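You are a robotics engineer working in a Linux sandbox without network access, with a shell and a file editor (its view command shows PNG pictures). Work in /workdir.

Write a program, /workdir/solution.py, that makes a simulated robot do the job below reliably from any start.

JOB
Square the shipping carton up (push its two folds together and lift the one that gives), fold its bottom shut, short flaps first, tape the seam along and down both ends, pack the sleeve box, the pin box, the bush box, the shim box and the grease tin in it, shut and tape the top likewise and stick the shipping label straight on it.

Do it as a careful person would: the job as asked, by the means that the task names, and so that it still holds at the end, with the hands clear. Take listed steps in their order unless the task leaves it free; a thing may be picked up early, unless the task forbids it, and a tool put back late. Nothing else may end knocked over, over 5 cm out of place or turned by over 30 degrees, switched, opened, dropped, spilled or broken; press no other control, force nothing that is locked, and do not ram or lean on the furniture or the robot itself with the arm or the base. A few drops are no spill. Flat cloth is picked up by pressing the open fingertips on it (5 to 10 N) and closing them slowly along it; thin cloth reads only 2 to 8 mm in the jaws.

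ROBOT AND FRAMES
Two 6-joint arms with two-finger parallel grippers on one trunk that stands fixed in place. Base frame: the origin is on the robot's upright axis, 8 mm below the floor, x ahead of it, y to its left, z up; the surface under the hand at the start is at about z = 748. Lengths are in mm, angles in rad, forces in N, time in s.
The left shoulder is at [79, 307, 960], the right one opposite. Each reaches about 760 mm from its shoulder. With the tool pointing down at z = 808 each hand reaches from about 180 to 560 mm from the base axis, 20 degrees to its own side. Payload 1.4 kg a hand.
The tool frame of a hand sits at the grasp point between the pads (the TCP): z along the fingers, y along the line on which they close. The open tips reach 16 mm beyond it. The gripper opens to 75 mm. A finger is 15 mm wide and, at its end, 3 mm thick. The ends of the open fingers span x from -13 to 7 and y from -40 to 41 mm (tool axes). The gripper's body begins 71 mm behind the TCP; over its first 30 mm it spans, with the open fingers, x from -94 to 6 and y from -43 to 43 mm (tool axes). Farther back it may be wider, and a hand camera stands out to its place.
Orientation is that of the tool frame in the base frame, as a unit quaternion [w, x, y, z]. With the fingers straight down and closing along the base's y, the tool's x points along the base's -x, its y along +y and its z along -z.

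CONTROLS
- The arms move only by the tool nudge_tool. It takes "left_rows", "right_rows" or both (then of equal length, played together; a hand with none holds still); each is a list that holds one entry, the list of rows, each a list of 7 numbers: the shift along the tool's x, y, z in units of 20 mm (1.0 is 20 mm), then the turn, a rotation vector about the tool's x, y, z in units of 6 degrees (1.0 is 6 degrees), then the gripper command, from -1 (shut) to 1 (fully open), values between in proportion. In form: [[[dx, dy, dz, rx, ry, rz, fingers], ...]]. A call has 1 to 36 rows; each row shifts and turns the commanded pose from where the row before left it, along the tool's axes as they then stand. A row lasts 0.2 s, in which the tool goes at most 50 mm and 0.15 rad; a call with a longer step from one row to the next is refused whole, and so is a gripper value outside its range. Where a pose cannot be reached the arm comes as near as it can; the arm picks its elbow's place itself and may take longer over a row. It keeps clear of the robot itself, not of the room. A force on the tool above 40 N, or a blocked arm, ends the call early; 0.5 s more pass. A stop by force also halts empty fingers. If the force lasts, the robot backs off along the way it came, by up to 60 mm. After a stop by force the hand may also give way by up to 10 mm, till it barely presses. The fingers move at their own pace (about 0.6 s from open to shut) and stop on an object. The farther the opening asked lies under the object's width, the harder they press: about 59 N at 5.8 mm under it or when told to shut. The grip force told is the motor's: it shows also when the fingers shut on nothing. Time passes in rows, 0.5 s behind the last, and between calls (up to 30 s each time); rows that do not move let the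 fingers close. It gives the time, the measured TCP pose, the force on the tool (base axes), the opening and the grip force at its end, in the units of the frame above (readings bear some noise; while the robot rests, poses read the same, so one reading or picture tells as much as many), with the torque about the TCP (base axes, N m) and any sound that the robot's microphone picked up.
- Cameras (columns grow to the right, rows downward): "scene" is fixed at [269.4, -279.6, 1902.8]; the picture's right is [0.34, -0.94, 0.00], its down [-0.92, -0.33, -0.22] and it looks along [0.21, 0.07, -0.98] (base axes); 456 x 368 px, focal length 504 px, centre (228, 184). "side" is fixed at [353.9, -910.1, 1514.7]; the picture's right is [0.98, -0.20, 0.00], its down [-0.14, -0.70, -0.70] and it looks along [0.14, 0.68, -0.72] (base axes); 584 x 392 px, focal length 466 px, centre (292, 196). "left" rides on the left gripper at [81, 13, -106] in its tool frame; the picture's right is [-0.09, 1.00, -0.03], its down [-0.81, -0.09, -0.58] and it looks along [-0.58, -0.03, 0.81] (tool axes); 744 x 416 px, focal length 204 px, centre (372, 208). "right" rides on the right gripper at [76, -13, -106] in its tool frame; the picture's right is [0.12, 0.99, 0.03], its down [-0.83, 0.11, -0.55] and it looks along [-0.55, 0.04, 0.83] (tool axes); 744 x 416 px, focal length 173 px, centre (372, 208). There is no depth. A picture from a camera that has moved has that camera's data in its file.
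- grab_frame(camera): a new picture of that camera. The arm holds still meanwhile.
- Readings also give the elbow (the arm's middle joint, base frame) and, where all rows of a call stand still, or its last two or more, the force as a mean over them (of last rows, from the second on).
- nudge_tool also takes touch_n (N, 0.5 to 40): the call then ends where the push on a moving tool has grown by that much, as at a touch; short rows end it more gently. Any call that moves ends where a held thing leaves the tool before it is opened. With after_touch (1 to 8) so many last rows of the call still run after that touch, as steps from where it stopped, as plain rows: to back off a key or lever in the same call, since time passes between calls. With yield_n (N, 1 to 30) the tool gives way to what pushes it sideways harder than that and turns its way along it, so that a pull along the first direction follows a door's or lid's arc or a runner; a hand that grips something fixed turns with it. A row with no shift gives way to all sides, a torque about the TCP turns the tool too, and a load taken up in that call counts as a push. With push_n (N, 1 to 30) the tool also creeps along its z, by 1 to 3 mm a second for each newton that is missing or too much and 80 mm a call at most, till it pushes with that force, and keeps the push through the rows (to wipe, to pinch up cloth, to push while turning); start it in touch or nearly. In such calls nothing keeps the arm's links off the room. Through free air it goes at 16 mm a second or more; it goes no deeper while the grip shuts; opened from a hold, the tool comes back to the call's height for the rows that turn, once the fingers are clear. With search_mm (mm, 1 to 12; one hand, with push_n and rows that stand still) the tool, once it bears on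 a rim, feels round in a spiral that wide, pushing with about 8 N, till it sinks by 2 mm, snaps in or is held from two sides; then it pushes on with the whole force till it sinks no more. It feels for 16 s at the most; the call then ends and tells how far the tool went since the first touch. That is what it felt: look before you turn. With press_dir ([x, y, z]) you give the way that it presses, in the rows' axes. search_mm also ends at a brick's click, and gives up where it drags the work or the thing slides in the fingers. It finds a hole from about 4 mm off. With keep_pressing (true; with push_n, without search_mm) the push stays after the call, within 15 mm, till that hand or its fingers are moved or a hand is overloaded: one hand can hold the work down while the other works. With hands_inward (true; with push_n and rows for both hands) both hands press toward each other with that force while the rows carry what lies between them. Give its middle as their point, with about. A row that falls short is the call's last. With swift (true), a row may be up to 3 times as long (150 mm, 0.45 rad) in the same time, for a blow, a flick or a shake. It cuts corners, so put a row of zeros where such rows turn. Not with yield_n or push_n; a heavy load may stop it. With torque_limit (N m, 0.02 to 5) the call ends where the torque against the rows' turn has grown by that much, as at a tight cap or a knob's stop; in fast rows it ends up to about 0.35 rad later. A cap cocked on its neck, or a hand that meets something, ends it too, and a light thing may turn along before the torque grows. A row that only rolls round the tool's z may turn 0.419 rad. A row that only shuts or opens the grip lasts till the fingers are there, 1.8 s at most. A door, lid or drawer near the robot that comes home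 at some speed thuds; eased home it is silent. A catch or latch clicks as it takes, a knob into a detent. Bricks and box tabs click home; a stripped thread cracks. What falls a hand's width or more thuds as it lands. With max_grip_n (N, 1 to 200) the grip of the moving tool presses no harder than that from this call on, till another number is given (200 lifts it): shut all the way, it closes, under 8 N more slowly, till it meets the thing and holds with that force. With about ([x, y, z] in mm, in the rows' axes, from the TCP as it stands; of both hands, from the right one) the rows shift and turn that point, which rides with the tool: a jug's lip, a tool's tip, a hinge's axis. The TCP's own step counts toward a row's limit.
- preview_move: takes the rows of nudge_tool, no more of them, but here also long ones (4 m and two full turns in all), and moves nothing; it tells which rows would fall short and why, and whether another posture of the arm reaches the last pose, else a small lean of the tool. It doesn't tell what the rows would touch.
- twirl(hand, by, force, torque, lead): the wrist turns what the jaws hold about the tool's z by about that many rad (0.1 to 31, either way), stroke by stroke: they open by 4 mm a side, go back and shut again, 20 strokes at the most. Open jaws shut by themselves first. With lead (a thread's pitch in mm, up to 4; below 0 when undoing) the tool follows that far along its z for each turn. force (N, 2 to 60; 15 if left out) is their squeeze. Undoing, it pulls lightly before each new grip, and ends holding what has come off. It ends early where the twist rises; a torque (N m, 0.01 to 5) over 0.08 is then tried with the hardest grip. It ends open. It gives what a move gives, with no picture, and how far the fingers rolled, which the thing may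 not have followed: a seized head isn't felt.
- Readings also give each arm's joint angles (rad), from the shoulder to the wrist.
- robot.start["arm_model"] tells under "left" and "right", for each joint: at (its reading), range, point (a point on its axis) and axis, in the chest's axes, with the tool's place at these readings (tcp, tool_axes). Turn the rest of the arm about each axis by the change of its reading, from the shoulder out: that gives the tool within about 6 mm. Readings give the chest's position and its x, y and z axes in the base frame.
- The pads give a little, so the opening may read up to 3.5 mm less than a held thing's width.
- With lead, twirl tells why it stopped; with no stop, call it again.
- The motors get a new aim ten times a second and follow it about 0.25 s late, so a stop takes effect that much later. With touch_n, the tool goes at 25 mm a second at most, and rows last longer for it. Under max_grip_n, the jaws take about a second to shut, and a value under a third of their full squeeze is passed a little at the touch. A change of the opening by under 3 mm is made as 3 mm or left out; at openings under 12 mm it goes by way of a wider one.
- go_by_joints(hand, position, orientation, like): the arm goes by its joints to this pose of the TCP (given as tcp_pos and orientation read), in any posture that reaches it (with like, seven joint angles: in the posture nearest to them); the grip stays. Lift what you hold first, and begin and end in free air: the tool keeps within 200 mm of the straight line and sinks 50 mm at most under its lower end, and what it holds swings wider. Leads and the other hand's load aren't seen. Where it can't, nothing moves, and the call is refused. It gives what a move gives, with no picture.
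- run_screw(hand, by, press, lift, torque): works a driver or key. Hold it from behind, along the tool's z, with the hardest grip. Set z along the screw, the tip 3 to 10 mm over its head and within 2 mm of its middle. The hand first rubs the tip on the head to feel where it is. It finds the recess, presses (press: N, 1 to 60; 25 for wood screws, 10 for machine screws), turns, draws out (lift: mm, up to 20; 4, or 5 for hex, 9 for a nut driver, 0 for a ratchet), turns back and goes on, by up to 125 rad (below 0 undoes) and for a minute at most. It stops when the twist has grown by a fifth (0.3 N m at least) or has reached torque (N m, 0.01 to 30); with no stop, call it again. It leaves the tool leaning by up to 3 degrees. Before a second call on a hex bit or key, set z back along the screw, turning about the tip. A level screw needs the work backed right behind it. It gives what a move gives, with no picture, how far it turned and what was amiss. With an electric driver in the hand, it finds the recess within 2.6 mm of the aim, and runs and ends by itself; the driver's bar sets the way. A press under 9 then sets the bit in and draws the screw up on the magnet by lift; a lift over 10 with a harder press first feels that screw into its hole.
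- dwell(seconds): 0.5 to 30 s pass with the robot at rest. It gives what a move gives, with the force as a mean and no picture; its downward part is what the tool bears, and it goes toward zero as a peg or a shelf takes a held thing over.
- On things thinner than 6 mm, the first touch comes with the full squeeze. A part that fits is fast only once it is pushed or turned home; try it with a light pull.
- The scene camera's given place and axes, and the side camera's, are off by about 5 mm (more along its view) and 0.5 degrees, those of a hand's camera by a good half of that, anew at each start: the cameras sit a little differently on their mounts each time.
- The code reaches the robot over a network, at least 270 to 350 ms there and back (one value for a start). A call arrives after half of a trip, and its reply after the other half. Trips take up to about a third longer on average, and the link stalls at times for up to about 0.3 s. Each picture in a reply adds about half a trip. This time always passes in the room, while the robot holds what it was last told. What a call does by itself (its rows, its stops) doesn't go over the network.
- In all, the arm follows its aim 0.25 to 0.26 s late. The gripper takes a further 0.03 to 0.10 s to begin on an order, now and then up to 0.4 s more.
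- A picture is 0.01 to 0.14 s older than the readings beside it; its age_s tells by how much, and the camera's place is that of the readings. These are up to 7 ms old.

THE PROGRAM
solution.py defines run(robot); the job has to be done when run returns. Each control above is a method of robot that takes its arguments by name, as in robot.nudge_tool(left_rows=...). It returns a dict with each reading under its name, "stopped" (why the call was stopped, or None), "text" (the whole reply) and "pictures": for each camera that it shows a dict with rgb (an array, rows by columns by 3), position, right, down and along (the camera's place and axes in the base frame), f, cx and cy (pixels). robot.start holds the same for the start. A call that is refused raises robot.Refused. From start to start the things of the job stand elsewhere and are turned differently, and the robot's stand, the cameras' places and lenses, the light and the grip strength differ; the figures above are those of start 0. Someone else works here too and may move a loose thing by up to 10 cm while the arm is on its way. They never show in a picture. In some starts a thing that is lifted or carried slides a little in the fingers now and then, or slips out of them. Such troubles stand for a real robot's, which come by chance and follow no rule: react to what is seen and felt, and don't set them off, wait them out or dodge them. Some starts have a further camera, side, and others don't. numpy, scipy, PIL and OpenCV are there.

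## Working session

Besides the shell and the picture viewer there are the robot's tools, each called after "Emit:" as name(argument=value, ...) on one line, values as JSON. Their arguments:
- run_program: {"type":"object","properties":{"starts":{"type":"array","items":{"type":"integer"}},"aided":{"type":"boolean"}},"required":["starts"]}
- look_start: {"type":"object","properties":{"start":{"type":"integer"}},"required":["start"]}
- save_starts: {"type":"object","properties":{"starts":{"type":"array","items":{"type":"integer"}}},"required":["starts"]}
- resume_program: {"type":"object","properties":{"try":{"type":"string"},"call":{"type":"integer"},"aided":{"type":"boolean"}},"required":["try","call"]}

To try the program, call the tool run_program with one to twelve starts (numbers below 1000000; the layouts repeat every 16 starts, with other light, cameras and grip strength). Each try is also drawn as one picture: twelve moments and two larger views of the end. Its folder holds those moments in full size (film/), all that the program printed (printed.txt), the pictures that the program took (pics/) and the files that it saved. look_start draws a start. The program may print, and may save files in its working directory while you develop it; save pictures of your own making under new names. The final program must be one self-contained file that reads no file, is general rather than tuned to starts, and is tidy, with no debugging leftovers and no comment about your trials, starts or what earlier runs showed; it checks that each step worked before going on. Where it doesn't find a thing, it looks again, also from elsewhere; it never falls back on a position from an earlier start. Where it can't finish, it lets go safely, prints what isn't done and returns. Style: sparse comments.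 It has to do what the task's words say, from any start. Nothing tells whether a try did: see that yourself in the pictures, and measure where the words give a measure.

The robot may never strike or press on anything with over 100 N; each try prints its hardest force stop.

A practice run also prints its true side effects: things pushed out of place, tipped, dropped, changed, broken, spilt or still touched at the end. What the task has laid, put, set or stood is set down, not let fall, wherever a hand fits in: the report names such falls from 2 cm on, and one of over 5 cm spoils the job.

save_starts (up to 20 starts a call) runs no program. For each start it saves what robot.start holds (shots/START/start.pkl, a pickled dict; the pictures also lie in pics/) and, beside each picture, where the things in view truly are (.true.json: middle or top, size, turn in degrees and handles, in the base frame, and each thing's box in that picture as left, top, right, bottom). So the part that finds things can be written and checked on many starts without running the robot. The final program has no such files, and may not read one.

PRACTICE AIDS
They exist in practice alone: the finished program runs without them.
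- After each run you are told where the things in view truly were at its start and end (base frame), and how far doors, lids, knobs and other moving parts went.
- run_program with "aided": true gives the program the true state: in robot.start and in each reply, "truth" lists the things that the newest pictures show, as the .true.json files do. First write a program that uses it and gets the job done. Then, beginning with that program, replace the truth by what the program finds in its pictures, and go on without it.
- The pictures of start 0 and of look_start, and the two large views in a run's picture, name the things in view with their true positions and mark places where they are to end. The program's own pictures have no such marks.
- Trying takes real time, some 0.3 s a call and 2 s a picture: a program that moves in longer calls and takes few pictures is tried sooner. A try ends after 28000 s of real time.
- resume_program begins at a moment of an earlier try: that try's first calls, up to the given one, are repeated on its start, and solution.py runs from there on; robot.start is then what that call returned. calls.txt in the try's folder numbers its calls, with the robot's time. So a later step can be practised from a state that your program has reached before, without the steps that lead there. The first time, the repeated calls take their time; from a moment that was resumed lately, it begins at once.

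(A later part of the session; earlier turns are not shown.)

Emit:
run_program(starts=[220,230,231,232,233,234])

```text
start 220: the program ran to its end; ended at 1730 s after 780 calls; force stops 0; side effects: none; picture: runs/117_start220/film.png
truly, at the start (base frame, mm): shipping carton middle [515.0, -272.0, 741.0], turned -108.0 degrees; sleeve box middle [403.0, -51.0, 754.0], turned -31.0 degrees; shipping carton inside top [475.0, -259.0, 818.0], turned -108.0 degrees; pin box middle [361.0, 77.0, 754.0], turned 43.0 degrees; bush box middle [452.0, 43.0, 757.0], turned -81.0 degrees; shim box middle [524.0, 59.0, 753.0], turned 9.0 degrees; grease tin middle [633.0, -161.0, 754.0], turned 27.0 degrees; shipping label middle [605.0, -46.0, 815.0], turned -94.0 degrees; shipping carton left bottom flap middle [447.0, -213.0, 748.0], turned to 0.0 degrees (shut 90.0, open 0.0); shipping carton front bottom flap middle [433.0, -245.0, 741.0], turned to 0.0 degrees (shut 90.0, open 0.0); shipping carton back bottom flap middle [386.0, -388.0, 750.0], turned to 0.0 degrees (shut 90.0, open 0.0); shipping carton left wall middle [526.0, -239.0, 748.0], turned to 2.0 degrees (shut 90.0, open 0.0); shipping carton back wall middle [468.0, -414.0, 750.0], turned to 178.0 degrees (shut 90.0, open 0.0); shipping carton left top flap middle [604.0, -264.0, 748.0], turned to 0.0 degrees (shut 90.0, open 0.0); shipping carton front top flap middle [597.0, -299.0, 741.0], turned to 0.0 degrees (shut 90.0, open 0.0); shipping carton back top flap middle [550.0, -441.0, 750.0], turned to 0.0 degrees (shut 90.0, open 0.0)
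truly, at the end (base frame, mm): shipping carton middle [521.0, -197.0, 789.0], turned -49.0 degrees; sleeve box middle [430.0, -213.0, 761.0], turned 130.0 degrees; shipping carton inside top [463.0, -247.0, 747.0], turned -49.0 degrees; pin box middle [495.0, -289.0, 762.0], turned -49.0 degrees; bush box middle [418.0, -200.0, 793.0], turned 130.0 degrees; shim box middle [502.0, -303.0, 790.0], turned -49.0 degrees; grease tin middle [458.0, -251.0, 791.0], turned -5.0 degrees; shipping label middle [491.0, -225.0, 840.0], turned -139.0 degrees; shipping carton back top flap middle [433.0, -271.0, 838.0], turned to 90.1 degrees (shut 90.0, open 0.0); shipping carton back wall middle [404.0, -296.0, 789.0], turned to 89.5 degrees (shut 90.0, open 0.0); shipping carton right top flap middle [511.0, -302.0, 834.0], turned to 90.0 degrees (shut 90.0, open 0.0); shipping carton left top flap middle [414.0, -191.0, 834.0], turned to 90.0 degrees (shut 90.0, open 0.0); shipping carton back bottom flap middle [433.0, -271.0, 741.0], turned to 90.0 degrees (shut 90.0, open 0.0); shipping carton front top flap middle [492.0, -222.0, 837.0], turned to 90.3 degrees (shut 90.0, open 0.0); shipping carton left wall middle [389.0, -162.0, 789.0], turned to 90.5 degrees (shut 90.0, open 0.0); red tape gun middle [428.0, -682.0, 769.0], turned 32.0 degrees
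truly, parts that move: shipping carton left bottom flap turns from 90 (shut) to 0 (open) degrees: 0 at the start, 0 to 149.6 on the way, 89.7 at the end; shipping carton front bottom flap turns from 90 (shut) to 0 (open) degrees: 0 at the start, 0 to 90.4 on the way, 90 at the end; shipping carton back bottom flap turns from 90 (shut) to 0 (open) degrees: 0 at the start, -1.5 to 90.4 on the way, 90 at the end; shipping carton left wall turns from 90 (shut) to 0 (open) degrees: 2 at the start, 2 to 135 on the way, 90.5 at the end; shipping carton back wall turns from 90 (shut) to 0 (open) degrees: 178 at the start, 45 to 178 on the way, 89.5 at the end; shipping carton left top flap turns from 90 (shut) to 0 (open) degrees: 0 at the start, -0.8 to 106.6 on the way, 90 at the end; shipping carton front top flap turns from 90 (shut) to 0 (open) degrees: 0 at the start, -0.2 to 90.3 on the way, 90.3 at the end; shipping carton back top flap turns from 90 (shut) to 0 (open) degrees: 0 at the start, 0 to 90.3 on the way, 90.1 at the end

start 230: the program ran to its end; ended at 1848 s after 798 calls; force stops 0; side effects: none; picture: runs/117_start230/film.png
truly, at the start (base frame, mm): shipping carton middle [510.0, -92.0, 750.0], turned -80.0 degrees; sleeve box middle [406.0, 142.0, 762.0], turned -83.0 degrees; shipping carton inside top [469.0, -99.0, 826.0], turned -80.0 degrees; pin box middle [507.0, 183.0, 762.0], turned 64.0 degrees; bush box middle [390.0, 277.0, 764.0], turned 160.0 degrees; shim box middle [563.0, 117.0, 761.0], turned 174.0 degrees; grease tin middle [547.0, 291.0, 763.0], turned 33.0 degrees; shipping label middle [667.0, 138.0, 823.0], turned -92.0 degrees; shipping carton left bottom flap middle [423.0, -72.0, 756.0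], turned to 0.0 degrees (shut 90.0, open 0.0); shipping carton front bottom flap middle [426.0, -107.0, 750.0], turned to 0.0 degrees (shut 90.0, open 0.0); shipping carton back bottom flap middle [453.0, -255.0, 759.0], turned to 0.0 degrees (shut 90.0, open 0.0); shipping carton left wall middle [504.0, -57.0, 756.0], turned to 2.0 degrees (shut 90.0, open 0.0); shipping carton right bottom flap middle [463.0, -289.0, 752.0], turned to -0.0 degrees (shut 90.0, open 0.0); shipping carton back wall middle [538.0, -239.0, 759.0], turned to 178.0 degrees (shut 90.0, open 0.0); shipping carton left top flap middle [585.0, -42.0, 756.0], turned to 0.0 degrees (shut 90.0, open 0.0); shipping carton right wall middle [544.0, -274.0, 752.0], turned to 2.0 degrees (shut 90.0, open 0.0)
truly, at the end (base frame, mm): shipping carton middle [524.0, -160.0, 798.0], turned -50.0 degrees; shipping carton inside top [465.0, -210.0, 756.0], turned -50.0 degrees; pin box middle [496.0, -249.0, 769.0], turned 131.0 degrees; bush box middle [430.0, -165.0, 800.0], turned -49.0 degrees; shim box middle [503.0, -260.0, 797.0], turned 131.0 degrees; grease tin middle [466.0, -214.0, 799.0], turned 176.0 degrees; shipping label middle [496.0, -186.0, 848.0], turned -140.0 degrees; shipping carton back top flap middle [435.0, -233.0, 846.0], turned to 90.2 degrees (shut 90.0, open 0.0); shipping carton back wall middle [405.0, -258.0, 798.0], turned to 89.4 degrees (shut 90.0, open 0.0); shipping carton right top flap middle [512.0, -265.0, 842.0], turned to 90.0 degrees (shut 90.0, open 0.0); shipping carton left top flap middle [417.0, -153.0, 842.0], turned to 90.0 degrees (shut 90.0, open 0.0); shipping carton right wall middle [537.0, -295.0, 798.0], turned to 90.6 degrees (shut 90.0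, open 0.0); shipping carton back bottom flap middle [435.0, -233.0, 750.0], turned to 90.0 degrees (shut 90.0, open 0.0); shipping carton front top flap middle [495.0, -185.0, 846.0], turned to 90.3 degrees (shut 90.0, open 0.0); red tape gun middle [539.0, -492.0, 777.0], turned -20.0 degrees; shipping carton right bottom flap middle [512.0, -265.0, 753.0], turned to 89.7 degrees (shut 90.0, open 0.0)
truly, parts that move: shipping carton left bottom flap turns from 90 (shut) to 0 (open) degrees: 0 at the start, 0 to 153 on the way, 89.7 at the end; shipping carton front bottom flap turns from 90 (shut) to 0 (open) degrees: 0 at the start, 0 to 90.4 on the way, 90 at the end; shipping carton back bottom flap turns from 90 (shut) to 0 (open) degrees: 0 at the start, -1.8 to 90.4 on the way, 90 at the end; shipping carton left wall turns from 90 (shut) to 0 (open) degrees: 2 at the start, 2 to 93.3 on the way, 90.6 at the end; shipping carton right bottom flap turns from 90 (shut) to 0 (open) degrees: -0 at the start, -0 to 150.3 on the way, 89.7 at the end; shipping carton back wall turns from 90 (shut) to 0 (open) degrees: 178 at the start, 45 to 178 on the way, 89.4 at the end; shipping carton left top flap turns from 90 (shut) to 0 (open) degrees: 0 at the start, -0.6 to 109.3 on the way, 90 at the end; shipping carton right wall turns from 90 (shut) to 0 (open) degrees: 2 at the start, 2 to 135 on the way, 90.6 at the end

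start 231: the program ran to its end; ended at 1628 s after 723 calls; force stops 0; side effects: none; picture: runs/117_start231/film.png
truly, at the start (base frame, mm): shipping carton middle [420.0, -171.0, 732.0], turned -89.0 degrees; sleeve box middle [406.0, 61.0, 744.0], turned -161.0 degrees; shipping carton inside top [378.0, -172.0, 809.0], turned -89.0 degrees; pin box middle [397.0, 159.0, 744.0], turned -80.0 degrees; bush box middle [484.0, 234.0, 746.0], turned 162.0 degrees; shim box middle [304.0, 177.0, 743.0], turned -47.0 degrees; grease tin middle [305.0, 94.0, 746.0], turned 114.0 degrees; shipping label middle [575.0, 121.0, 806.0], turned -85.0 degrees; shipping carton left bottom flap middle [337.0, -137.0, 739.0], turned to 0.0 degrees (shut 90.0, open 0.0); shipping carton front bottom flap middle [333.0, -173.0, 732.0], turned to 0.0 degrees (shut 90.0, open 0.0); shipping carton left wall middle [419.0, -136.0, 739.0], turned to 2.0 degrees (shut 90.0, open 0.0); shipping carton left top flap middle [502.0, -135.0, 739.0], turned to 0.0 degrees (shut 90.0, open 0.0); shipping carton back bottom flap middle [335.0, -322.0, 741.0], turned to 0.0 degrees (shut 90.0, open 0.0); shipping carton front top flap middle [506.0, -170.0, 732.0], turned to 0.0 degrees (shut 90.0, open 0.0); shipping carton back wall middle [422.0, -321.0, 741.0], turned to 178.0 degrees (shut 90.0, open 0.0); label feeder middle [601.0, 123.0, 768.0], turned -85.0 degrees
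truly, at the end (base frame, mm): shipping carton middle [500.0, -158.0, 780.0], turned -50.0 degrees; sleeve box middle [409.0, -179.0, 751.0], turned -52.0 degrees; shipping carton inside top [442.0, -208.0, 738.0], turned -50.0 degrees; pin box middle [469.0, -242.0, 751.0], turned -52.0 degrees; bush box middle [395.0, -163.0, 780.0], turned -52.0 degrees; shim box middle [477.0, -255.0, 777.0], turned 129.0 degrees; grease tin middle [438.0, -211.0, 780.0], turned -111.0 degrees; shipping label middle [470.0, -188.0, 830.0], turned -140.0 degrees; shipping carton back top flap middle [413.0, -234.0, 828.0], turned to 90.2 degrees (shut 90.0, open 0.0); shipping carton back wall middle [384.0, -259.0, 780.0], turned to 90.7 degrees (shut 90.0, open 0.0); red tape gun middle [430.0, -532.0, 759.0], turned -36.0 degrees; shipping carton right top flap middle [489.0, -265.0, 825.0], turned to 90.0 degrees (shut 90.0, open 0.0); shipping carton left top flap middle [395.0, -152.0, 825.0], turned to 90.0 degrees (shut 90.0, open 0.0); shipping carton right wall middle [514.0, -294.0, 780.0], turned to 89.3 degrees (shut 90.0, open 0.0); shipping carton back bottom flap middle [413.0, -234.0, 732.0], turned to 90.0 degrees (shut 90.0, open 0.0); shipping carton front top flap middle [471.0, -183.0, 828.0], turned to 90.3 degrees (shut 90.0, open 0.0)
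truly, parts that move: shipping carton left bottom flap turns from 90 (shut) to 0 (open) degrees: 0 at the start, 0 to 149.5 on the way, 89.7 at the end; shipping carton front bottom flap turns from 90 (shut) to 0 (open) degrees: 0 at the start, 0 to 90.3 on the way, 90 at the end; shipping carton left wall turns from 90 (shut) to 0 (open) degrees: 2 at the start, 2 to 135 on the way, 89.3 at the end; shipping carton left top flap turns from 90 (shut) to 0 (open) degrees: 0 at the start, -0.6 to 105 on the way, 90 at the end; shipping carton back bottom flap turns from 90 (shut) to 0 (open) degrees: 0 at the start, -1.2 to 90.3 on the way, 90 at the end; shipping carton front top flap turns from 90 (shut) to 0 (open) degrees: 0 at the start, -0.3 to 90.3 on the way, 90.3 at the end; shipping carton back wall turns from 90 (shut) to 0 (open) degrees: 178 at the start, 45 to 178 on the way, 90.7 at the end; shipping carton back top flap turns from 90 (shut) to 0 (open) degrees: 0 at the start, 0 to 90.3 on the way, 90.2 at the end

start 232: the program ran to its end; ended at 1804 s after 830 calls; force stops 0; side effects: none; picture: runs/117_start232/film.png
truly, at the start (base frame, mm): shipping carton middle [528.0, -103.0, 745.0], turned -105.0 degrees; sleeve box middle [582.0, 61.0, 757.0], turned 64.0 degrees; shipping carton inside top [488.0, -92.0, 822.0], turned -105.0 degrees; pin box middle [452.0, 152.0, 757.0], turned 93.0 degrees; bush box middle [462.0, 59.0, 759.0], turned -179.0 degrees; shim box middle [529.0, 276.0, 756.0], turned 32.0 degrees; grease tin middle [654.0, 263.0, 759.0], turned 18.0 degrees; shipping label middle [732.0, 102.0, 819.0], turned -60.0 degrees; shipping carton front bottom flap middle [445.0, -81.0, 745.0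], turned to 0.0 degrees (shut 90.0, open 0.0); shipping carton left bottom flap middle [458.0, -48.0, 752.0], turned to 0.0 degrees (shut 90.0, open 0.0); shipping carton back bottom flap middle [406.0, -226.0, 754.0], turned to 0.0 degrees (shut 90.0, open 0.0); shipping carton right bottom flap middle [401.0, -261.0, 748.0], turned to -0.0 degrees (shut 90.0, open 0.0); shipping carton left wall middle [538.0, -69.0, 752.0], turned to 2.0 degrees (shut 90.0, open 0.0); shipping carton back wall middle [490.0, -248.0, 754.0], turned to 178.0 degrees (shut 90.0, open 0.0); shipping carton right wall middle [480.0, -282.0, 748.0], turned to 2.0 degrees (shut 90.0, open 0.0); shipping carton left top flap middle [617.0, -91.0, 752.0], turned to 0.0 degrees (shut 90.0, open 0.0)
truly, at the end (base frame, mm): shipping carton middle [525.0, -160.0, 793.0], turned -49.0 degrees; sleeve box middle [433.0, -177.0, 764.0], turned -49.0 degrees; shipping carton inside top [467.0, -210.0, 751.0], turned -49.0 degrees; pin box middle [494.0, -250.0, 764.0], turned -49.0 degrees; bush box middle [424.0, -163.0, 794.0], turned 130.0 degrees; shim box middle [504.0, -259.0, 791.0], turned -49.0 degrees; grease tin middle [466.0, -214.0, 794.0], turned -6.0 degrees; shipping label middle [492.0, -189.0, 843.0], turned -139.0 degrees; shipping carton back wall middle [407.0, -259.0, 793.0], turned to 89.1 degrees (shut 90.0, open 0.0); shipping carton back top flap middle [436.0, -234.0, 841.0], turned to 90.2 degrees (shut 90.0, open 0.0); shipping carton right top flap middle [514.0, -265.0, 838.0], turned to 90.0 degrees (shut 90.0, open 0.0); shipping carton left top flap middle [417.0, -154.0, 838.0], turned to 90.0 degrees (shut 90.0, open 0.0); shipping carton back bottom flap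 middle [436.0, -234.0, 745.0], turned to 90.0 degrees (shut 90.0, open 0.0); shipping carton right wall middle [539.0, -294.0, 793.0], turned to 90.9 degrees (shut 90.0, open 0.0); shipping carton front top flap middle [496.0, -185.0, 841.0], turned to 90.3 degrees (shut 90.0, open 0.0); shipping carton left wall middle [392.0, -125.0, 793.0], turned to 90.9 degrees (shut 90.0, open 0.0)
truly, parts that move: shipping carton front bottom flap turns from 90 (shut) to 0 (open) degrees: 0 at the start, 0 to 90.3 on the way, 90 at the end; shipping carton left bottom flap turns from 90 (shut) to 0 (open) degrees: 0 at the start, -0.1 to 150.6 on the way, 89.7 at the end; shipping carton back bottom flap turns from 90 (shut) to 0 (open) degrees: 0 at the start, -1 to 90.3 on the way, 90 at the end; shipping carton right bottom flap turns from 90 (shut) to 0 (open) degrees: -0 at the start, -0 to 152.2 on the way, 89.7 at the end; shipping carton left wall turns from 90 (shut) to 0 (open) degrees: 2 at the start, 2 to 92.4 on the way, 90.9 at the end; shipping carton back wall turns from 90 (shut) to 0 (open) degrees: 178 at the start, 45 to 178 on the way, 89.1 at the end; shipping carton right wall turns from 90 (shut) to 0 (open) degrees: 2 at the start, 2 to 135 on the way, 90.9 at the end; shipping carton left top flap turns from 90 (shut) to 0 (open) degrees: 0 at the start, 0 to 109.5 on the way, 90 at the end

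start 233: the program ran to its end; ended at 1262 s after 573 calls; force stops 0; side effects: none; picture: runs/117_start233/film.png
truly, at the start (base frame, mm): shipping carton middle [510.0, -198.0, 742.0], turned -76.0 degrees; sleeve box middle [391.0, 7.0, 754.0], turned 149.0 degrees; shipping carton inside top [470.0, -209.0, 819.0], turned -76.0 degrees; pin box middle [339.0, 101.0, 754.0], turned -10.0 degrees; bush box middle [364.0, 198.0, 756.0], turned 12.0 degrees; shim box middle [470.0, 105.0, 753.0], turned -93.0 degrees; grease tin middle [489.0, -14.0, 756.0], turned -78.0 degrees; shipping label middle [579.0, 40.0, 816.0], turned -74.0 degrees; shipping carton left bottom flap middle [422.0, -184.0, 749.0], turned to 0.0 degrees (shut 90.0, open 0.0); shipping carton front bottom flap middle [427.0, -219.0, 742.0], turned to 0.0 degrees (shut 90.0, open 0.0); shipping carton back bottom flap middle [463.0, -365.0, 751.0], turned to 0.0 degrees (shut 90.0, open 0.0); shipping carton left wall middle [502.0, -164.0, 749.0], turned to 2.0 degrees (shut 90.0, open 0.0); shipping carton right bottom flap middle [475.0, -398.0, 745.0], turned to -0.0 degrees (shut 90.0, open 0.0); label feeder middle [604.0, 47.0, 778.0], turned -74.0 degrees; shipping carton back wall middle [547.0, -344.0, 751.0], turned to 178.0 degrees (shut 90.0, open 0.0); shipping carton left top flap middle [582.0, -144.0, 749.0], turned to 0.0 degrees (shut 90.0, open 0.0)
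truly, at the end (base frame, mm): shipping carton middle [493.0, -150.0, 790.0], turned -76.0 degrees; sleeve box middle [405.0, -131.0, 761.0], turned 104.0 degrees; shipping carton inside top [418.0, -169.0, 748.0], turned -76.0 degrees; pin box middle [429.0, -216.0, 761.0], turned -75.0 degrees; bush box middle [403.0, -114.0, 791.0], turned 105.0 degrees; shim box middle [470.0, 105.0, 753.0], turned -93.0 degrees; grease tin middle [413.0, -172.0, 790.0], turned 154.0 degrees; shipping label middle [579.0, 41.0, 816.0], turned -74.0 degrees; shipping carton right top flap middle [446.0, -279.0, 873.0], turned to -1.5 degrees (shut 90.0, open 0.0); shipping carton back top flap middle [340.0, -191.0, 876.0], turned to -6.8 degrees (shut 90.0, open 0.0); shipping carton right wall middle [446.0, -278.0, 790.0], turned to 89.3 degrees (shut 90.0, open 0.0); shipping carton back wall middle [344.0, -190.0, 790.0], turned to 90.7 degrees (shut 90.0, open 0.0); shipping carton right bottom flap middle [436.0, -241.0, 746.0], turned to 89.9 degrees (shut 90.0, open 0.0); shipping carton front top flap middle [493.0, -150.0, 877.0], turned to -0.8 degrees (shut 90.0, open 0.0); shipping carton back bottom flap middle [381.0, -180.0, 742.0], turned to 90.2 degrees (shut 90.0, open 0.0); red tape gun middle [534.0, -617.0, 769.0], turned 27.0 degrees
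truly, parts that move: shipping carton left bottom flap turns from 90 (shut) to 0 (open) degrees: 0 at the start, 0 to 151 on the way, 89.8 at the end; shipping carton front bottom flap turns from 90 (shut) to 0 (open) degrees: 0 at the start, -1.9 to 90.4 on the way, 90.2 at the end; shipping carton back bottom flap turns from 90 (shut) to 0 (open) degrees: 0 at the start, -2 to 90.4 on the way, 90.2 at the end; shipping carton left wall turns from 90 (shut) to 0 (open) degrees: 2 at the start, 2 to 135 on the way, 89.3 at the end; shipping carton right bottom flap turns from 90 (shut) to 0 (open) degrees: -0 at the start, -2.2 to 150.5 on the way, 89.9 at the end; shipping carton back wall turns from 90 (shut) to 0 (open) degrees: 178 at the start, 45 to 178 on the way, 90.7 at the end; shipping carton left top flap turns from 90 (shut) to 0 (open) degrees: 0 at the start, 0 to 29.1 on the way, 11 at the end; shipping carton back top flap turns from 90 (shut) to 0 (open) degrees: 0 at the start, -21.2 to 0 on the way, -6.8 at the end
Stopped because the bush box is not to be found. Not done: packing, folding the top, taping the top, labelling.

start 234: the program ran to its end; ended at 1741 s after 785 calls; force stops 0; side effects: none; picture: runs/117_start234/film.png
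truly, at the start (base frame, mm): shipping carton middle [459.0, -211.0, 747.0], turned -78.0 degrees; sleeve box middle [384.0, 128.0, 759.0], turned -108.0 degrees; shipping carton inside top [418.0, -220.0, 823.0], turned -78.0 degrees; pin box middle [414.0, 221.0, 759.0], turned -4.0 degrees; bush box middle [375.0, -12.0, 761.0], turned 80.0 degrees; shim box middle [562.0, 192.0, 758.0], turned -158.0 degrees; grease tin middle [514.0, -18.0, 761.0], turned -13.0 degrees; shipping label middle [599.0, 51.0, 820.0], turned -91.0 degrees; shipping carton left bottom flap middle [371.0, -194.0, 753.0], turned to 0.0 degrees (shut 90.0, open 0.0); shipping carton front bottom flap middle [375.0, -229.0, 747.0], turned to 0.0 degrees (shut 90.0, open 0.0); shipping carton left wall middle [452.0, -176.0, 753.0], turned to 2.0 degrees (shut 90.0, open 0.0); shipping carton left top flap middle [533.0, -159.0, 753.0], turned to 0.0 degrees (shut 90.0, open 0.0); shipping carton front top flap middle [544.0, -192.0, 747.0], turned to 0.0 degrees (shut 90.0, open 0.0); shipping carton back bottom flap middle [407.0, -375.0, 756.0], turned to 0.0 degrees (shut 90.0, open 0.0); shipping carton back wall middle [491.0, -357.0, 756.0], turned to 178.0 degrees (shut 90.0, open 0.0); shipping carton back top flap middle [576.0, -339.0, 756.0], turned to 0.0 degrees (shut 90.0, open 0.0)
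truly, at the end (base frame, mm): shipping carton middle [507.0, -156.0, 795.0], turned -49.0 degrees; shipping carton inside top [448.0, -206.0, 753.0], turned -49.0 degrees; pin box middle [477.0, -245.0, 766.0], turned -49.0 degrees; bush box middle [414.0, -166.0, 797.0], turned 130.0 degrees; grease tin middle [450.0, -214.0, 796.0], turned 49.0 degrees; shipping label middle [478.0, -180.0, 845.0], turned -139.0 degrees; shipping carton back top flap middle [418.0, -230.0, 843.0], turned to 90.2 degrees (shut 90.0, open 0.0); shipping carton back wall middle [389.0, -255.0, 795.0], turned to 89.4 degrees (shut 90.0, open 0.0); shipping carton right top flap middle [496.0, -261.0, 839.0], turned to 90.0 degrees (shut 90.0, open 0.0); red tape gun middle [460.0, -583.0, 774.0], turned 49.0 degrees; shipping carton left top flap middle [400.0, -150.0, 839.0], turned to 90.0 degrees (shut 90.0, open 0.0); shipping carton back bottom flap middle [418.0, -230.0, 747.0], turned to 90.0 degrees (shut 90.0, open 0.0); shipping carton front top flap middle [478.0, -181.0, 843.0], turned to 90.3 degrees (shut 90.0, open 0.0); shipping carton left wall middle [375.0, -121.0, 795.0], turned to 90.6 degrees (shut 90.0, open 0.0); shipping carton left bottom flap middle [400.0, -150.0, 750.0], turned to 89.7 degrees (shut 90.0, open 0.0); shipping carton front bottom flap middle [478.0, -181.0, 747.0], turned to 90.0 degrees (shut 90.0, open 0.0)
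truly, parts that move: shipping carton left bottom flap turns from 90 (shut) to 0 (open) degrees: 0 at the start, -1 to 149 on the way, 89.7 at the end; shipping carton front bottom flap turns from 90 (shut) to 0 (open) degrees: 0 at the start, 0 to 90.3 on the way, 90 at the end; shipping carton left wall turns from 90 (shut) to 0 (open) degrees: 2 at the start, 2 to 135 on the way, 90.6 at the end; shipping carton left top flap turns from 90 (shut) to 0 (open) degrees: 0 at the start, -0.7 to 104.4 on the way, 90 at the end; shipping carton front top flap turns from 90 (shut) to 0 (open) degrees: 0 at the start, -0.4 to 90.3 on the way, 90.3 at the end; shipping carton back bottom flap turns from 90 (shut) to 0 (open) degrees: 0 at the start, -1 to 90.3 on the way, 90 at the end; shipping carton back wall turns from 90 (shut) to 0 (open) degrees: 178 at the start, 45 to 178 on the way, 89.4 at the end; shipping carton back top flap turns from 90 (shut) to 0 (open) degrees: 0 at the start, 0 to 90.3 on the way, 90.2 at the end
```

```bash
cd /workdir && ls runs/117_start233 && tail -n 48 runs/117_start233/calls.txt | cut -c1-150; ls runs/117_start233/pics/*.png | tail -20; cat tools/pics.py
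```

```text
calls.txt
film
film.png
pics
printed.txt
solution.py
526 1182.0 s nudge_tool
527 1183.2 s nudge_tool
528 1184.5 s nudge_tool
529 1185.7 s nudge_tool
530 1186.9 s nudge_tool
531 1188.5 s nudge_tool
532 1190.1 s nudge_tool
533 1191.3 s nudge_tool
534 1194.9 s nudge_tool
535 1196.5 s nudge_tool
536 1203.0 s nudge_tool
537 1203.3 s grab_frame
538 1204.7 s nudge_tool
539 1206.0 s nudge_tool
540 1209.0 s nudge_tool
541 1210.6 s nudge_tool
542 1211.9 s nudge_tool
543 1213.5 s nudge_tool
544 1214.7 s nudge_tool
545 1216.6 s nudge_tool
546 1218.2 s nudge_tool
547 1220.4 s nudge_tool
548 1220.7 s grab_frame
549 1221.9 s nudge_tool
550 1222.9 s nudge_tool
551 1224.9 s nudge_tool
552 1225.2 s grab_frame
553 1229.7 s nudge_tool
554 1230.0 s grab_frame
555 1232.7 s nudge_tool
556 1233.0 s grab_frame
557 1235.3 s nudge_tool
558 1235.6 s grab_frame
559 1239.6 s nudge_tool
560 1242.8 s nudge_tool
561 1246.1 s nudge_tool
562 1246.4 s grab_frame
563 1246.9 s grab_frame
564 1249.3 s nudge_tool
565 1249.6 s grab_frame
566 1250.1 s grab_frame
567 1252.5 s nudge_tool
568 1252.8 s grab_frame
569 1253.3 s grab_frame
570 1256.1 s nudge_tool
571 1257.1 s nudge_tool
572 1259.0 s nudge_tool
573 1262.0 s nudge_tool
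runs/117_start233/pics/520_left.png
runs/117_start233/pics/527_left.png
runs/117_start233/pics/538_right.png
runs/117_start233/pics/549_right.png
runs/117_start233/pics/558_right.png
runs/117_start233/pics/560_left.png
runs/117_start233/pics/570_left.png
runs/117_start233/pics/581_right.png
runs/117_start233/pics/594_right.png
runs/117_start233/pics/605_right.png
runs/117_start233/pics/609_right.png
runs/117_start233/pics/611_left.png
runs/117_start233/pics/613_right.png
runs/117_start233/pics/615_left.png
runs/117_start233/pics/619_left.png
runs/117_start233/pics/620_right.png
runs/117_start233/pics/622_left.png
runs/117_start233/pics/623_right.png
runs/117_start233/pics/625_left.png
runs/117_start233/pics/626_right.png
import sys,glob,cv2,numpy as np
r,s=sys.argv[1].split(':');sc=float(sys.argv[2]);ims=[]
for n in sys.argv[3:]:
    f=glob.glob(f'/workdir/runs/{r}_start{s}/pics/{n}_*.png')[0];i=cv2.resize(cv2.imread(f),None,fx=sc,fy=sc,interpolation=cv2.INTER_AREA);i=(255*(i/255)**.75).astype(np.uint8)
    cv2.putText(i,n,(3,14),0,.5,(0,255,255));ims.append(i)
c=int(1250/ims[0].shape[1])
while len(ims)%c: ims.append(0*ims[0])
cv2.imwrite('/workdir/v/m.png',np.vstack([np.hstack(ims[k:k+c]) for k in range(0,len(ims),c)]))
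```

```bash
cd /workdir && python3 tools/pics.py 117:233 0.8 581 594 605 609
```

```text
(no output)
```

View /workdir/v/m.png

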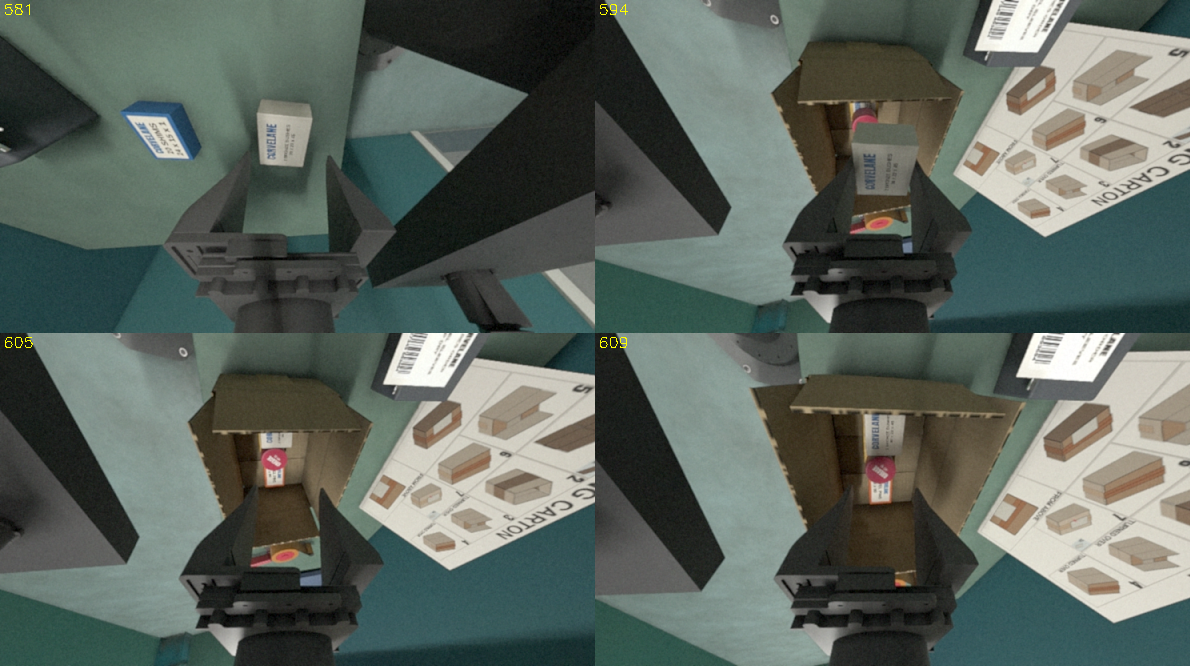

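```bash
cd /workdir && ls runs/117_start233/pics/*.png | sed 's/.*\///; s/.png//' | tail -48 | head -32 | tr '\n' ' '
```

```text
292_right 294_left 309_right 311_left 313_right 325_right 328_right 335_right 346_right 356_right 359_right 387_right 398_right 400_left 418_right 420_left 438_right 440_left 455_right 457_left 462_left 468_left 481_right 488_right 499_right 502_right 509_right 518_right 520_left 527_left 538_right 549_right 
```

```bash
cd /workdir && python3 tools/pics.py 117:233 0.55 438 440 455 457 488 499 509 518 538 549 558 560
```

```text
(no output)
```

View /workdir/v/m.png

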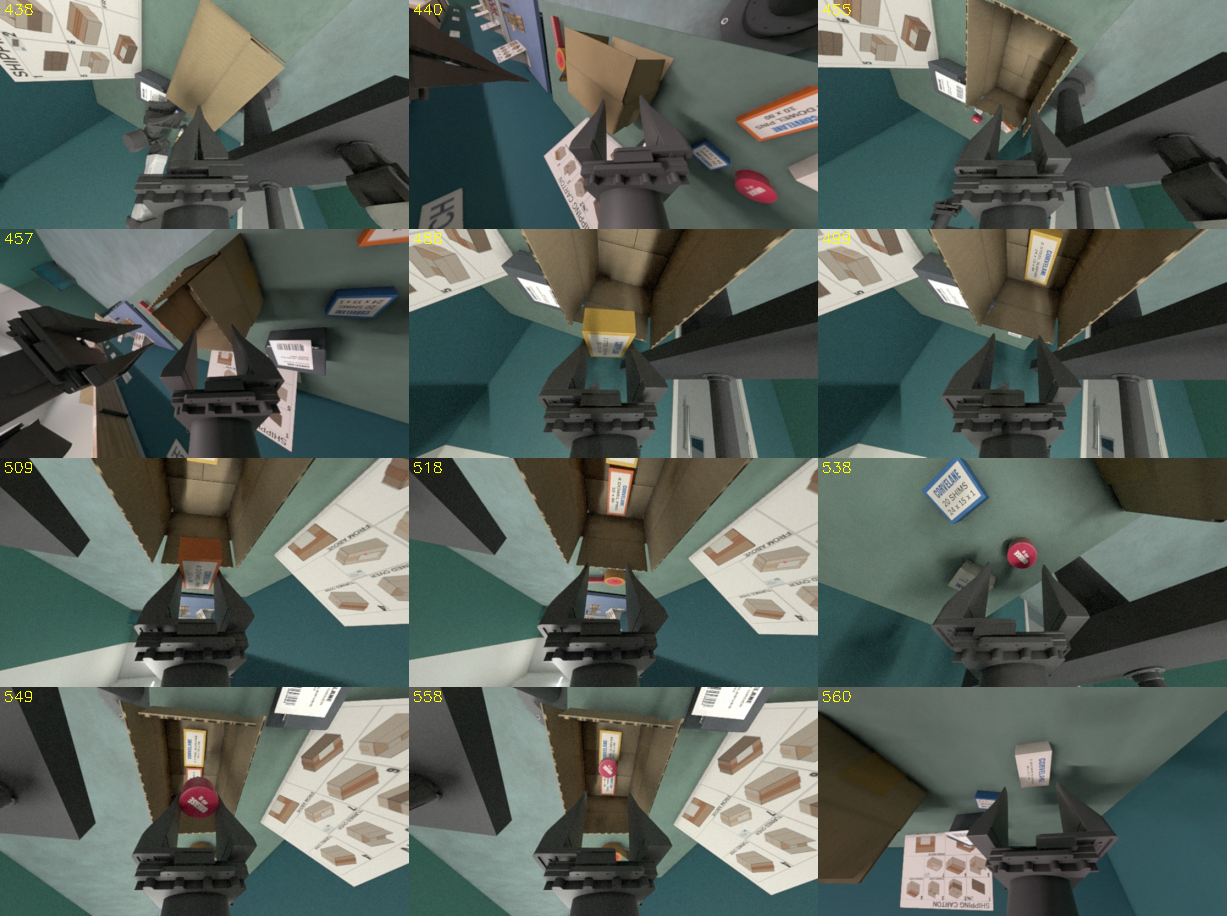

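```bash
cd /workdir && python3 tools/pics.py 117:233 0.8 398 400 418 420 438 440
```

```text
(no output)
```

View /workdir/v/m.png

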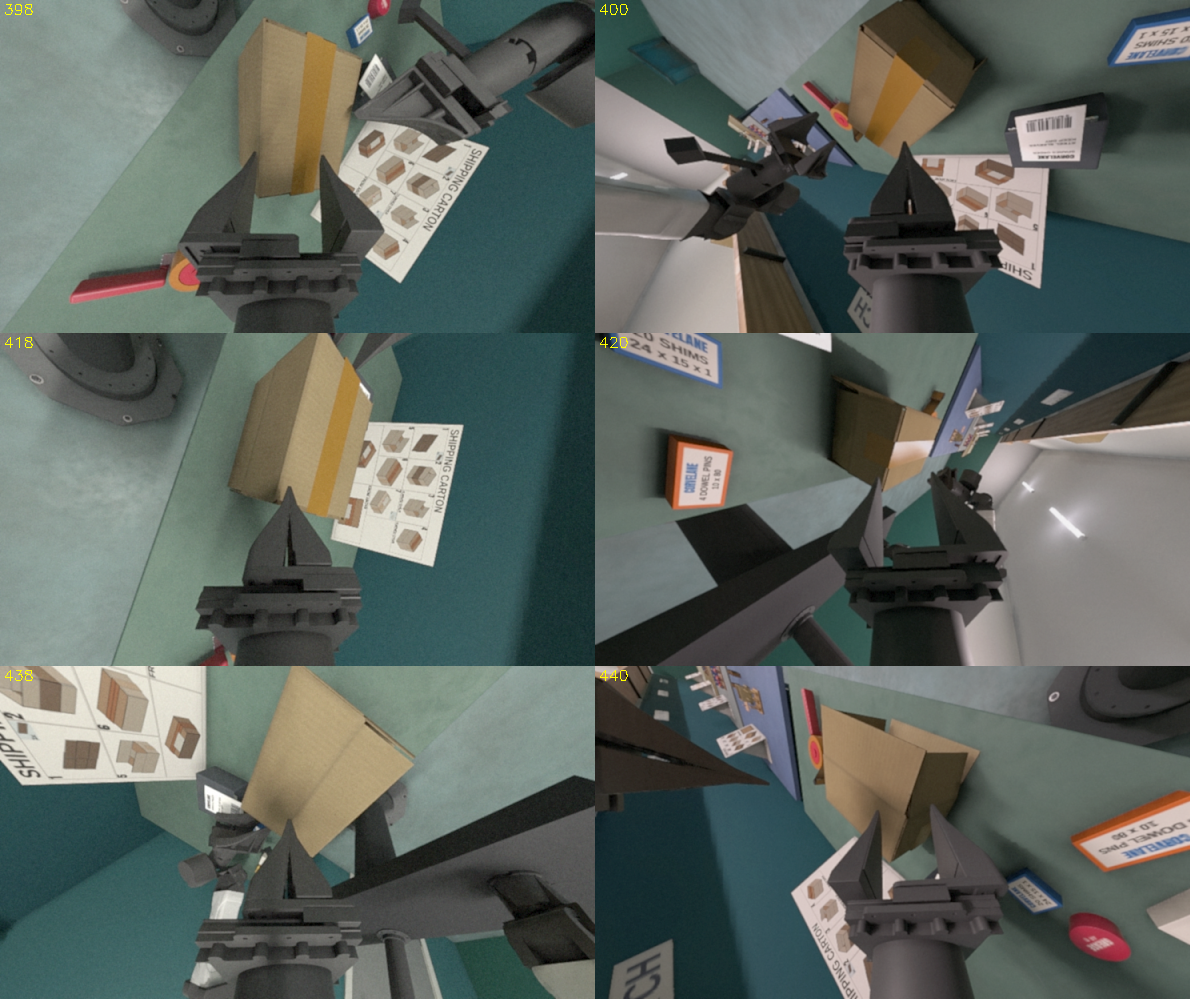

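```bash
cd /workdir && grep -h "MISSED\|SLIPPED" runs/09[5-9]*/log.txt runs/1*/log.txt | sed 's/^[0-9. ]*//' | sort | uniq -c | sort -rn | head -20; grep -h "packed" runs/1*/log.txt | awk '{print $NF}' | sort -n | head -20 | tr '\n' ' '; cat src/dbg.py
```

```text
      8 MISSED the sleeve box has moved
      6 MISSED the tape gun has slipped out of the fingers
      6 MISSED the tape gun has moved
      6 MISSED the roller has left the carton
      6 MISSED the grease tin has moved
      4 MISSED the shim box has turned in the fingers
      4 MISSED the pin box has slipped out of the fingers
      3 MISSED the sleeve box has slipped out of the fingers
      3 MISSED the pin box has moved
      3 MISSED the grease tin has slipped out of the fingers
      3 MISSED the bush box has slipped out of the fingers
      2 MISSED the sleeve box is not between the fingers
      2 MISSED the shim box has slipped out of the fingers
      2 MISSED the fingers do not get round the tape gun
      1 MISSED the tape does not hold
      1 MISSED the label has moved
      1 MISSED the fingers do not get round the pin box
      1 MISSED the bush box has moved
-0.18 0.11 0.11 0.14 0.22 0.24 0.29 0.31 0.36 0.38 0.41 0.45 0.46 0.48 0.48 0.51 0.51 0.52 0.54 0.54 import pickle, os, time, base64, zlib, traceback
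np.set_printoptions(precision=1, suppress=True, linewidth=200)
_print = print
_log = open("log.txt", "w")
def print(*args, **kw):
    _print(*args, **kw, file=_log, flush=True)
note = print
class Spy:
    def __init__(s, robot):
        s.r, s.start, s.Refused, s.n, s.truth, s.pics, s.tag = robot, robot.start, robot.Refused, 0, {}, 0, ""
        s.note(robot.start); s.sounds = []
    def note(s, reply):
        s.fresh = {t["name"]: t for t in reply.get("truth", [])}
        s.truth.update(s.fresh)
    def __getattr__(s, name):
        def call(**kw):
            s.n += 1
            reply = getattr(s.r, name)(**kw)
            s.note(reply)
            if reply.get("stopped"): print("STOP", s.n, reply["stopped"][:110])
            if "out of reach" in reply.get("text", "") and name == "nudge_tool": print("SHORT", s.n, reply["text"].split("arm can:")[1].split("\n")[0][:110])
            s.sounds += [w for l in reply.get("text", "").split("\n") if l.startswith("heard") for w in l[7:].split(", ")]
            if name != "grab_frame":
                open("text.txt", "a").write(f"{s.n} " + " | ".join(l for l in reply.get("text", "").split("\n") if not l.startswith(("left_", "right_", "chest"))) + " LAG " + str([np.round(1000 * (a.command - np.delete(reply[k + "_joint angles"], 2))).astype(int).tolist() for k, a in J.arms.items() if k + "_joint angles" in reply]) + "\n")
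                pickle.dump((s.n, {k: (np.delete(reply[k + "_joint angles"], 2), a.wanted, a.push, reply[k + "_finger_gap"]) for k, a in J.arms.items() if k + "_joint angles" in reply}, s.fresh), open("trace.pkl", "ab"))
            if name == "grab_frame":
                os.makedirs("d", exist_ok=True)
                pickle.dump(dict(pictures={kw["camera"]: reply["pictures"][kw["camera"]]}, truth=list(s.fresh.values()), rig=vars(J.rig)), open(f"d/{s.n:04d}_{kw['camera']}{s.tag}.pkl", "wb"))
            return reply
        return call
def snap(*cams, tag=""):
    S.tag = tag and "_" + tag
    for c in cams: S.grab_frame(camera=c)
    S.tag = ""
def _pack(o, memo):
    if isinstance(o, Spy): return ("__spy__",)
    if type(o).__name__ in globals() and type(o) is globals()[type(o).__name__] and hasattr(o, "__dict__"):
        if id(o) not in memo:
            memo[id(o)] = d = {"__cls__": type(o).__name__}
            d.update({k: _pack(v, memo) for k, v in vars(o).items()})
        return memo[id(o)]
    if isinstance(o, dict): return {k: _pack(v, memo) for k, v in o.items() if k not in ("pictures", "truth")}
    if isinstance(o, (list, tuple)): return type(o)(_pack(v, memo) for v in o)
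    return o
def _unpack(o, memo):
    if isinstance(o, tuple) and len(o) == 1 and isinstance(o[0], str) and o[0] == "__spy__": return S
    if isinstance(o, dict) and "__cls__" in o:
        if id(o) not in memo:
            memo[id(o)] = x = object.__new__(globals()[o["__cls__"]])
            vars(x).update({k: _unpack(v, memo) for k, v in o.items() if k != "__cls__"})
        return memo[id(o)]
    if isinstance(o, dict): return {k: _unpack(v, memo) for k, v in o.items()}
    if isinstance(o, (list, tuple)): return type(o)(_unpack(v, memo) for v in o)
    return o
def mark(name):
    pickle.dump((S.n, S.truth, _pack(J, {})), open(f"mark_{name}.pkl", "wb"))
    print(f"== {name} call {S.n} t {J.last['time_s']:.0f}", "".join("." if w == "rip" else f"({w})" for w in S.sounds)); S.sounds = []
RESUME = None
def run(robot):
    global S, J
    S = Spy(robot)
    names = list(STEPS)
    if RESUME:
        S.n, old, d = pickle.loads(zlib.decompress(base64.b64decode(RESUME[1])))
        S.truth = {**old, **S.truth}
        d["__cls__"] = "Job"
        J = _unpack(d, {})
        names = names[names.index(RESUME[0]) + 1:] if RESUME[0] in names else names
    else:
        J = Job(S)
    try:
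        for name in names:
            getattr(J, name.rstrip('2'))(); J.anchor(); mark(name)
    except Exception as e:
        print("FAIL", name, [f"{f.name}:{f.lineno}" for f in traceback.extract_tb(e.__traceback__)][1:], repr(e)); mark("fail")
def down(heading, tilt=0.0, roll=0.0, lean=0.0):
    return turn(heading * DEG * EZ) @ turn(lean * DEG * EX) @ turn((180 - tilt) * DEG * EY) @ turn(roll * DEG * EZ)
def brief(arm, tag=""):
    print(tag, arm.side[0], np.round(arm.p), "off", arm.p - arm.aim[0], "F", arm.force)
def ang(*names):
    th = {"".join(w[0] if w != "back" else "k" for w in n.split()[2:]): t for n, t in S.fresh.items() if "shipping carton" in n}
    if "kw" in th: th["w"] = {"now": 180 - th["kw"]["now"]}
    for n in ("lw", "rw"):
        if n in th: th["w"] = th[n]
    return " ".join(f"{n}={th[n]['now']:.1f}" if n in th else f"{n}=?" for n in names) + " in " + str([int(v) for v in th["i"]["top"]] + [int(th["i"]["yaw"])] if "i" in th else "") + (f" tilt {th['']['tilt']}" if "" in th else "")
def flatframe():
    t = S.truth["shipping carton inside"]
    u = turn(t["yaw"] * DEG * EZ) @ EX; v = np.cross(EZ, u)
    return vec(*t["top"]) + 42 * v - 78.7 * EZ, u, v
def explain(steps, value):
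    if value >= 0.6: return ""
    J.clutter = J.fixtures()
    out = []
    for k, step in enumerate(steps):
        if not isinstance(step, tuple): out.append((step, f"{k} value")); continue
        room, poses = Room(step[0], J.clutter), step[1]
        whole = []; cmd = []
        for side, arm in J.arms.items():
            if side in poses:
                p, R, opening = poses[side][:3]
                q = J.rig.posture(side, p, R, exact=False)
                own = np.vstack([hand_balls(opening), arm.carried]); ft = np.linalg.norm(np.cross(own[:, :3] - arm.edge[0], arm.edge[1]), axis=1)
                h, links = placed(own, p, R), arm_balls(side, q)
                d = np.where(ft > 14, room.distances(h) / np.clip(0.12 * ft, 1, 15), 9)
                t = f"{k}{side[0]} "
                if len(poses[side]) > 3 and J.right.load: q2 = q + arm.strain(q, R, poses[side][3]); cmd.append(np.vstack([placed(own, *forward(side, q2)), arm_balls(side, q2) + LINK_ROOM]))
                if len(poses[side]) > 3: out.append((margin(q + arm.strain(q, R, poses[side][3])) / .15, t + "strain"))
                out += [(margin(q) / .3, t + "J%d" % (1 + np.minimum(q - LIMITS[:, 0] - (0, 0, .455, 0, 0, 0), LIMITS[:, 1] - q).argmin())), (d.min(), t + f"ball{own[d.argmin(), :3].round().astype(int).tolist()}@{h[d.argmin(), :3].round().astype(int).tolist()}"), (room.distance(J.rig.forearm(side, q)) / 20, t + "link"), (self_distance(h, links) / 20, t + "stand")]
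                whole.append(np.vstack([h, links + LINK_ROOM]))
        if len(whole) > 1: out.append((ball_distance(*whole) / 20, f"{k} arms"))
        if len(cmd) > 1: out.append(((ball_distance(*cmd) - 8) / 20, f"{k} cmd"))
    return " | ".join(f"{v:.2f} {t}" for v, t in sorted(out)[:3])
def inhand(arm):
    t = S.fresh.get({"tape gun": "red tape gun"}.get(arm.load.name, arm.load.name))
    if not t: return "?"
    R = arm.R @ arm.hold[1].T; p = arm.p - R @ arm.hold[0]
    return f"{(vec(*t['centre']) - p) @ R} tilt {t.get('tilt')}"
```

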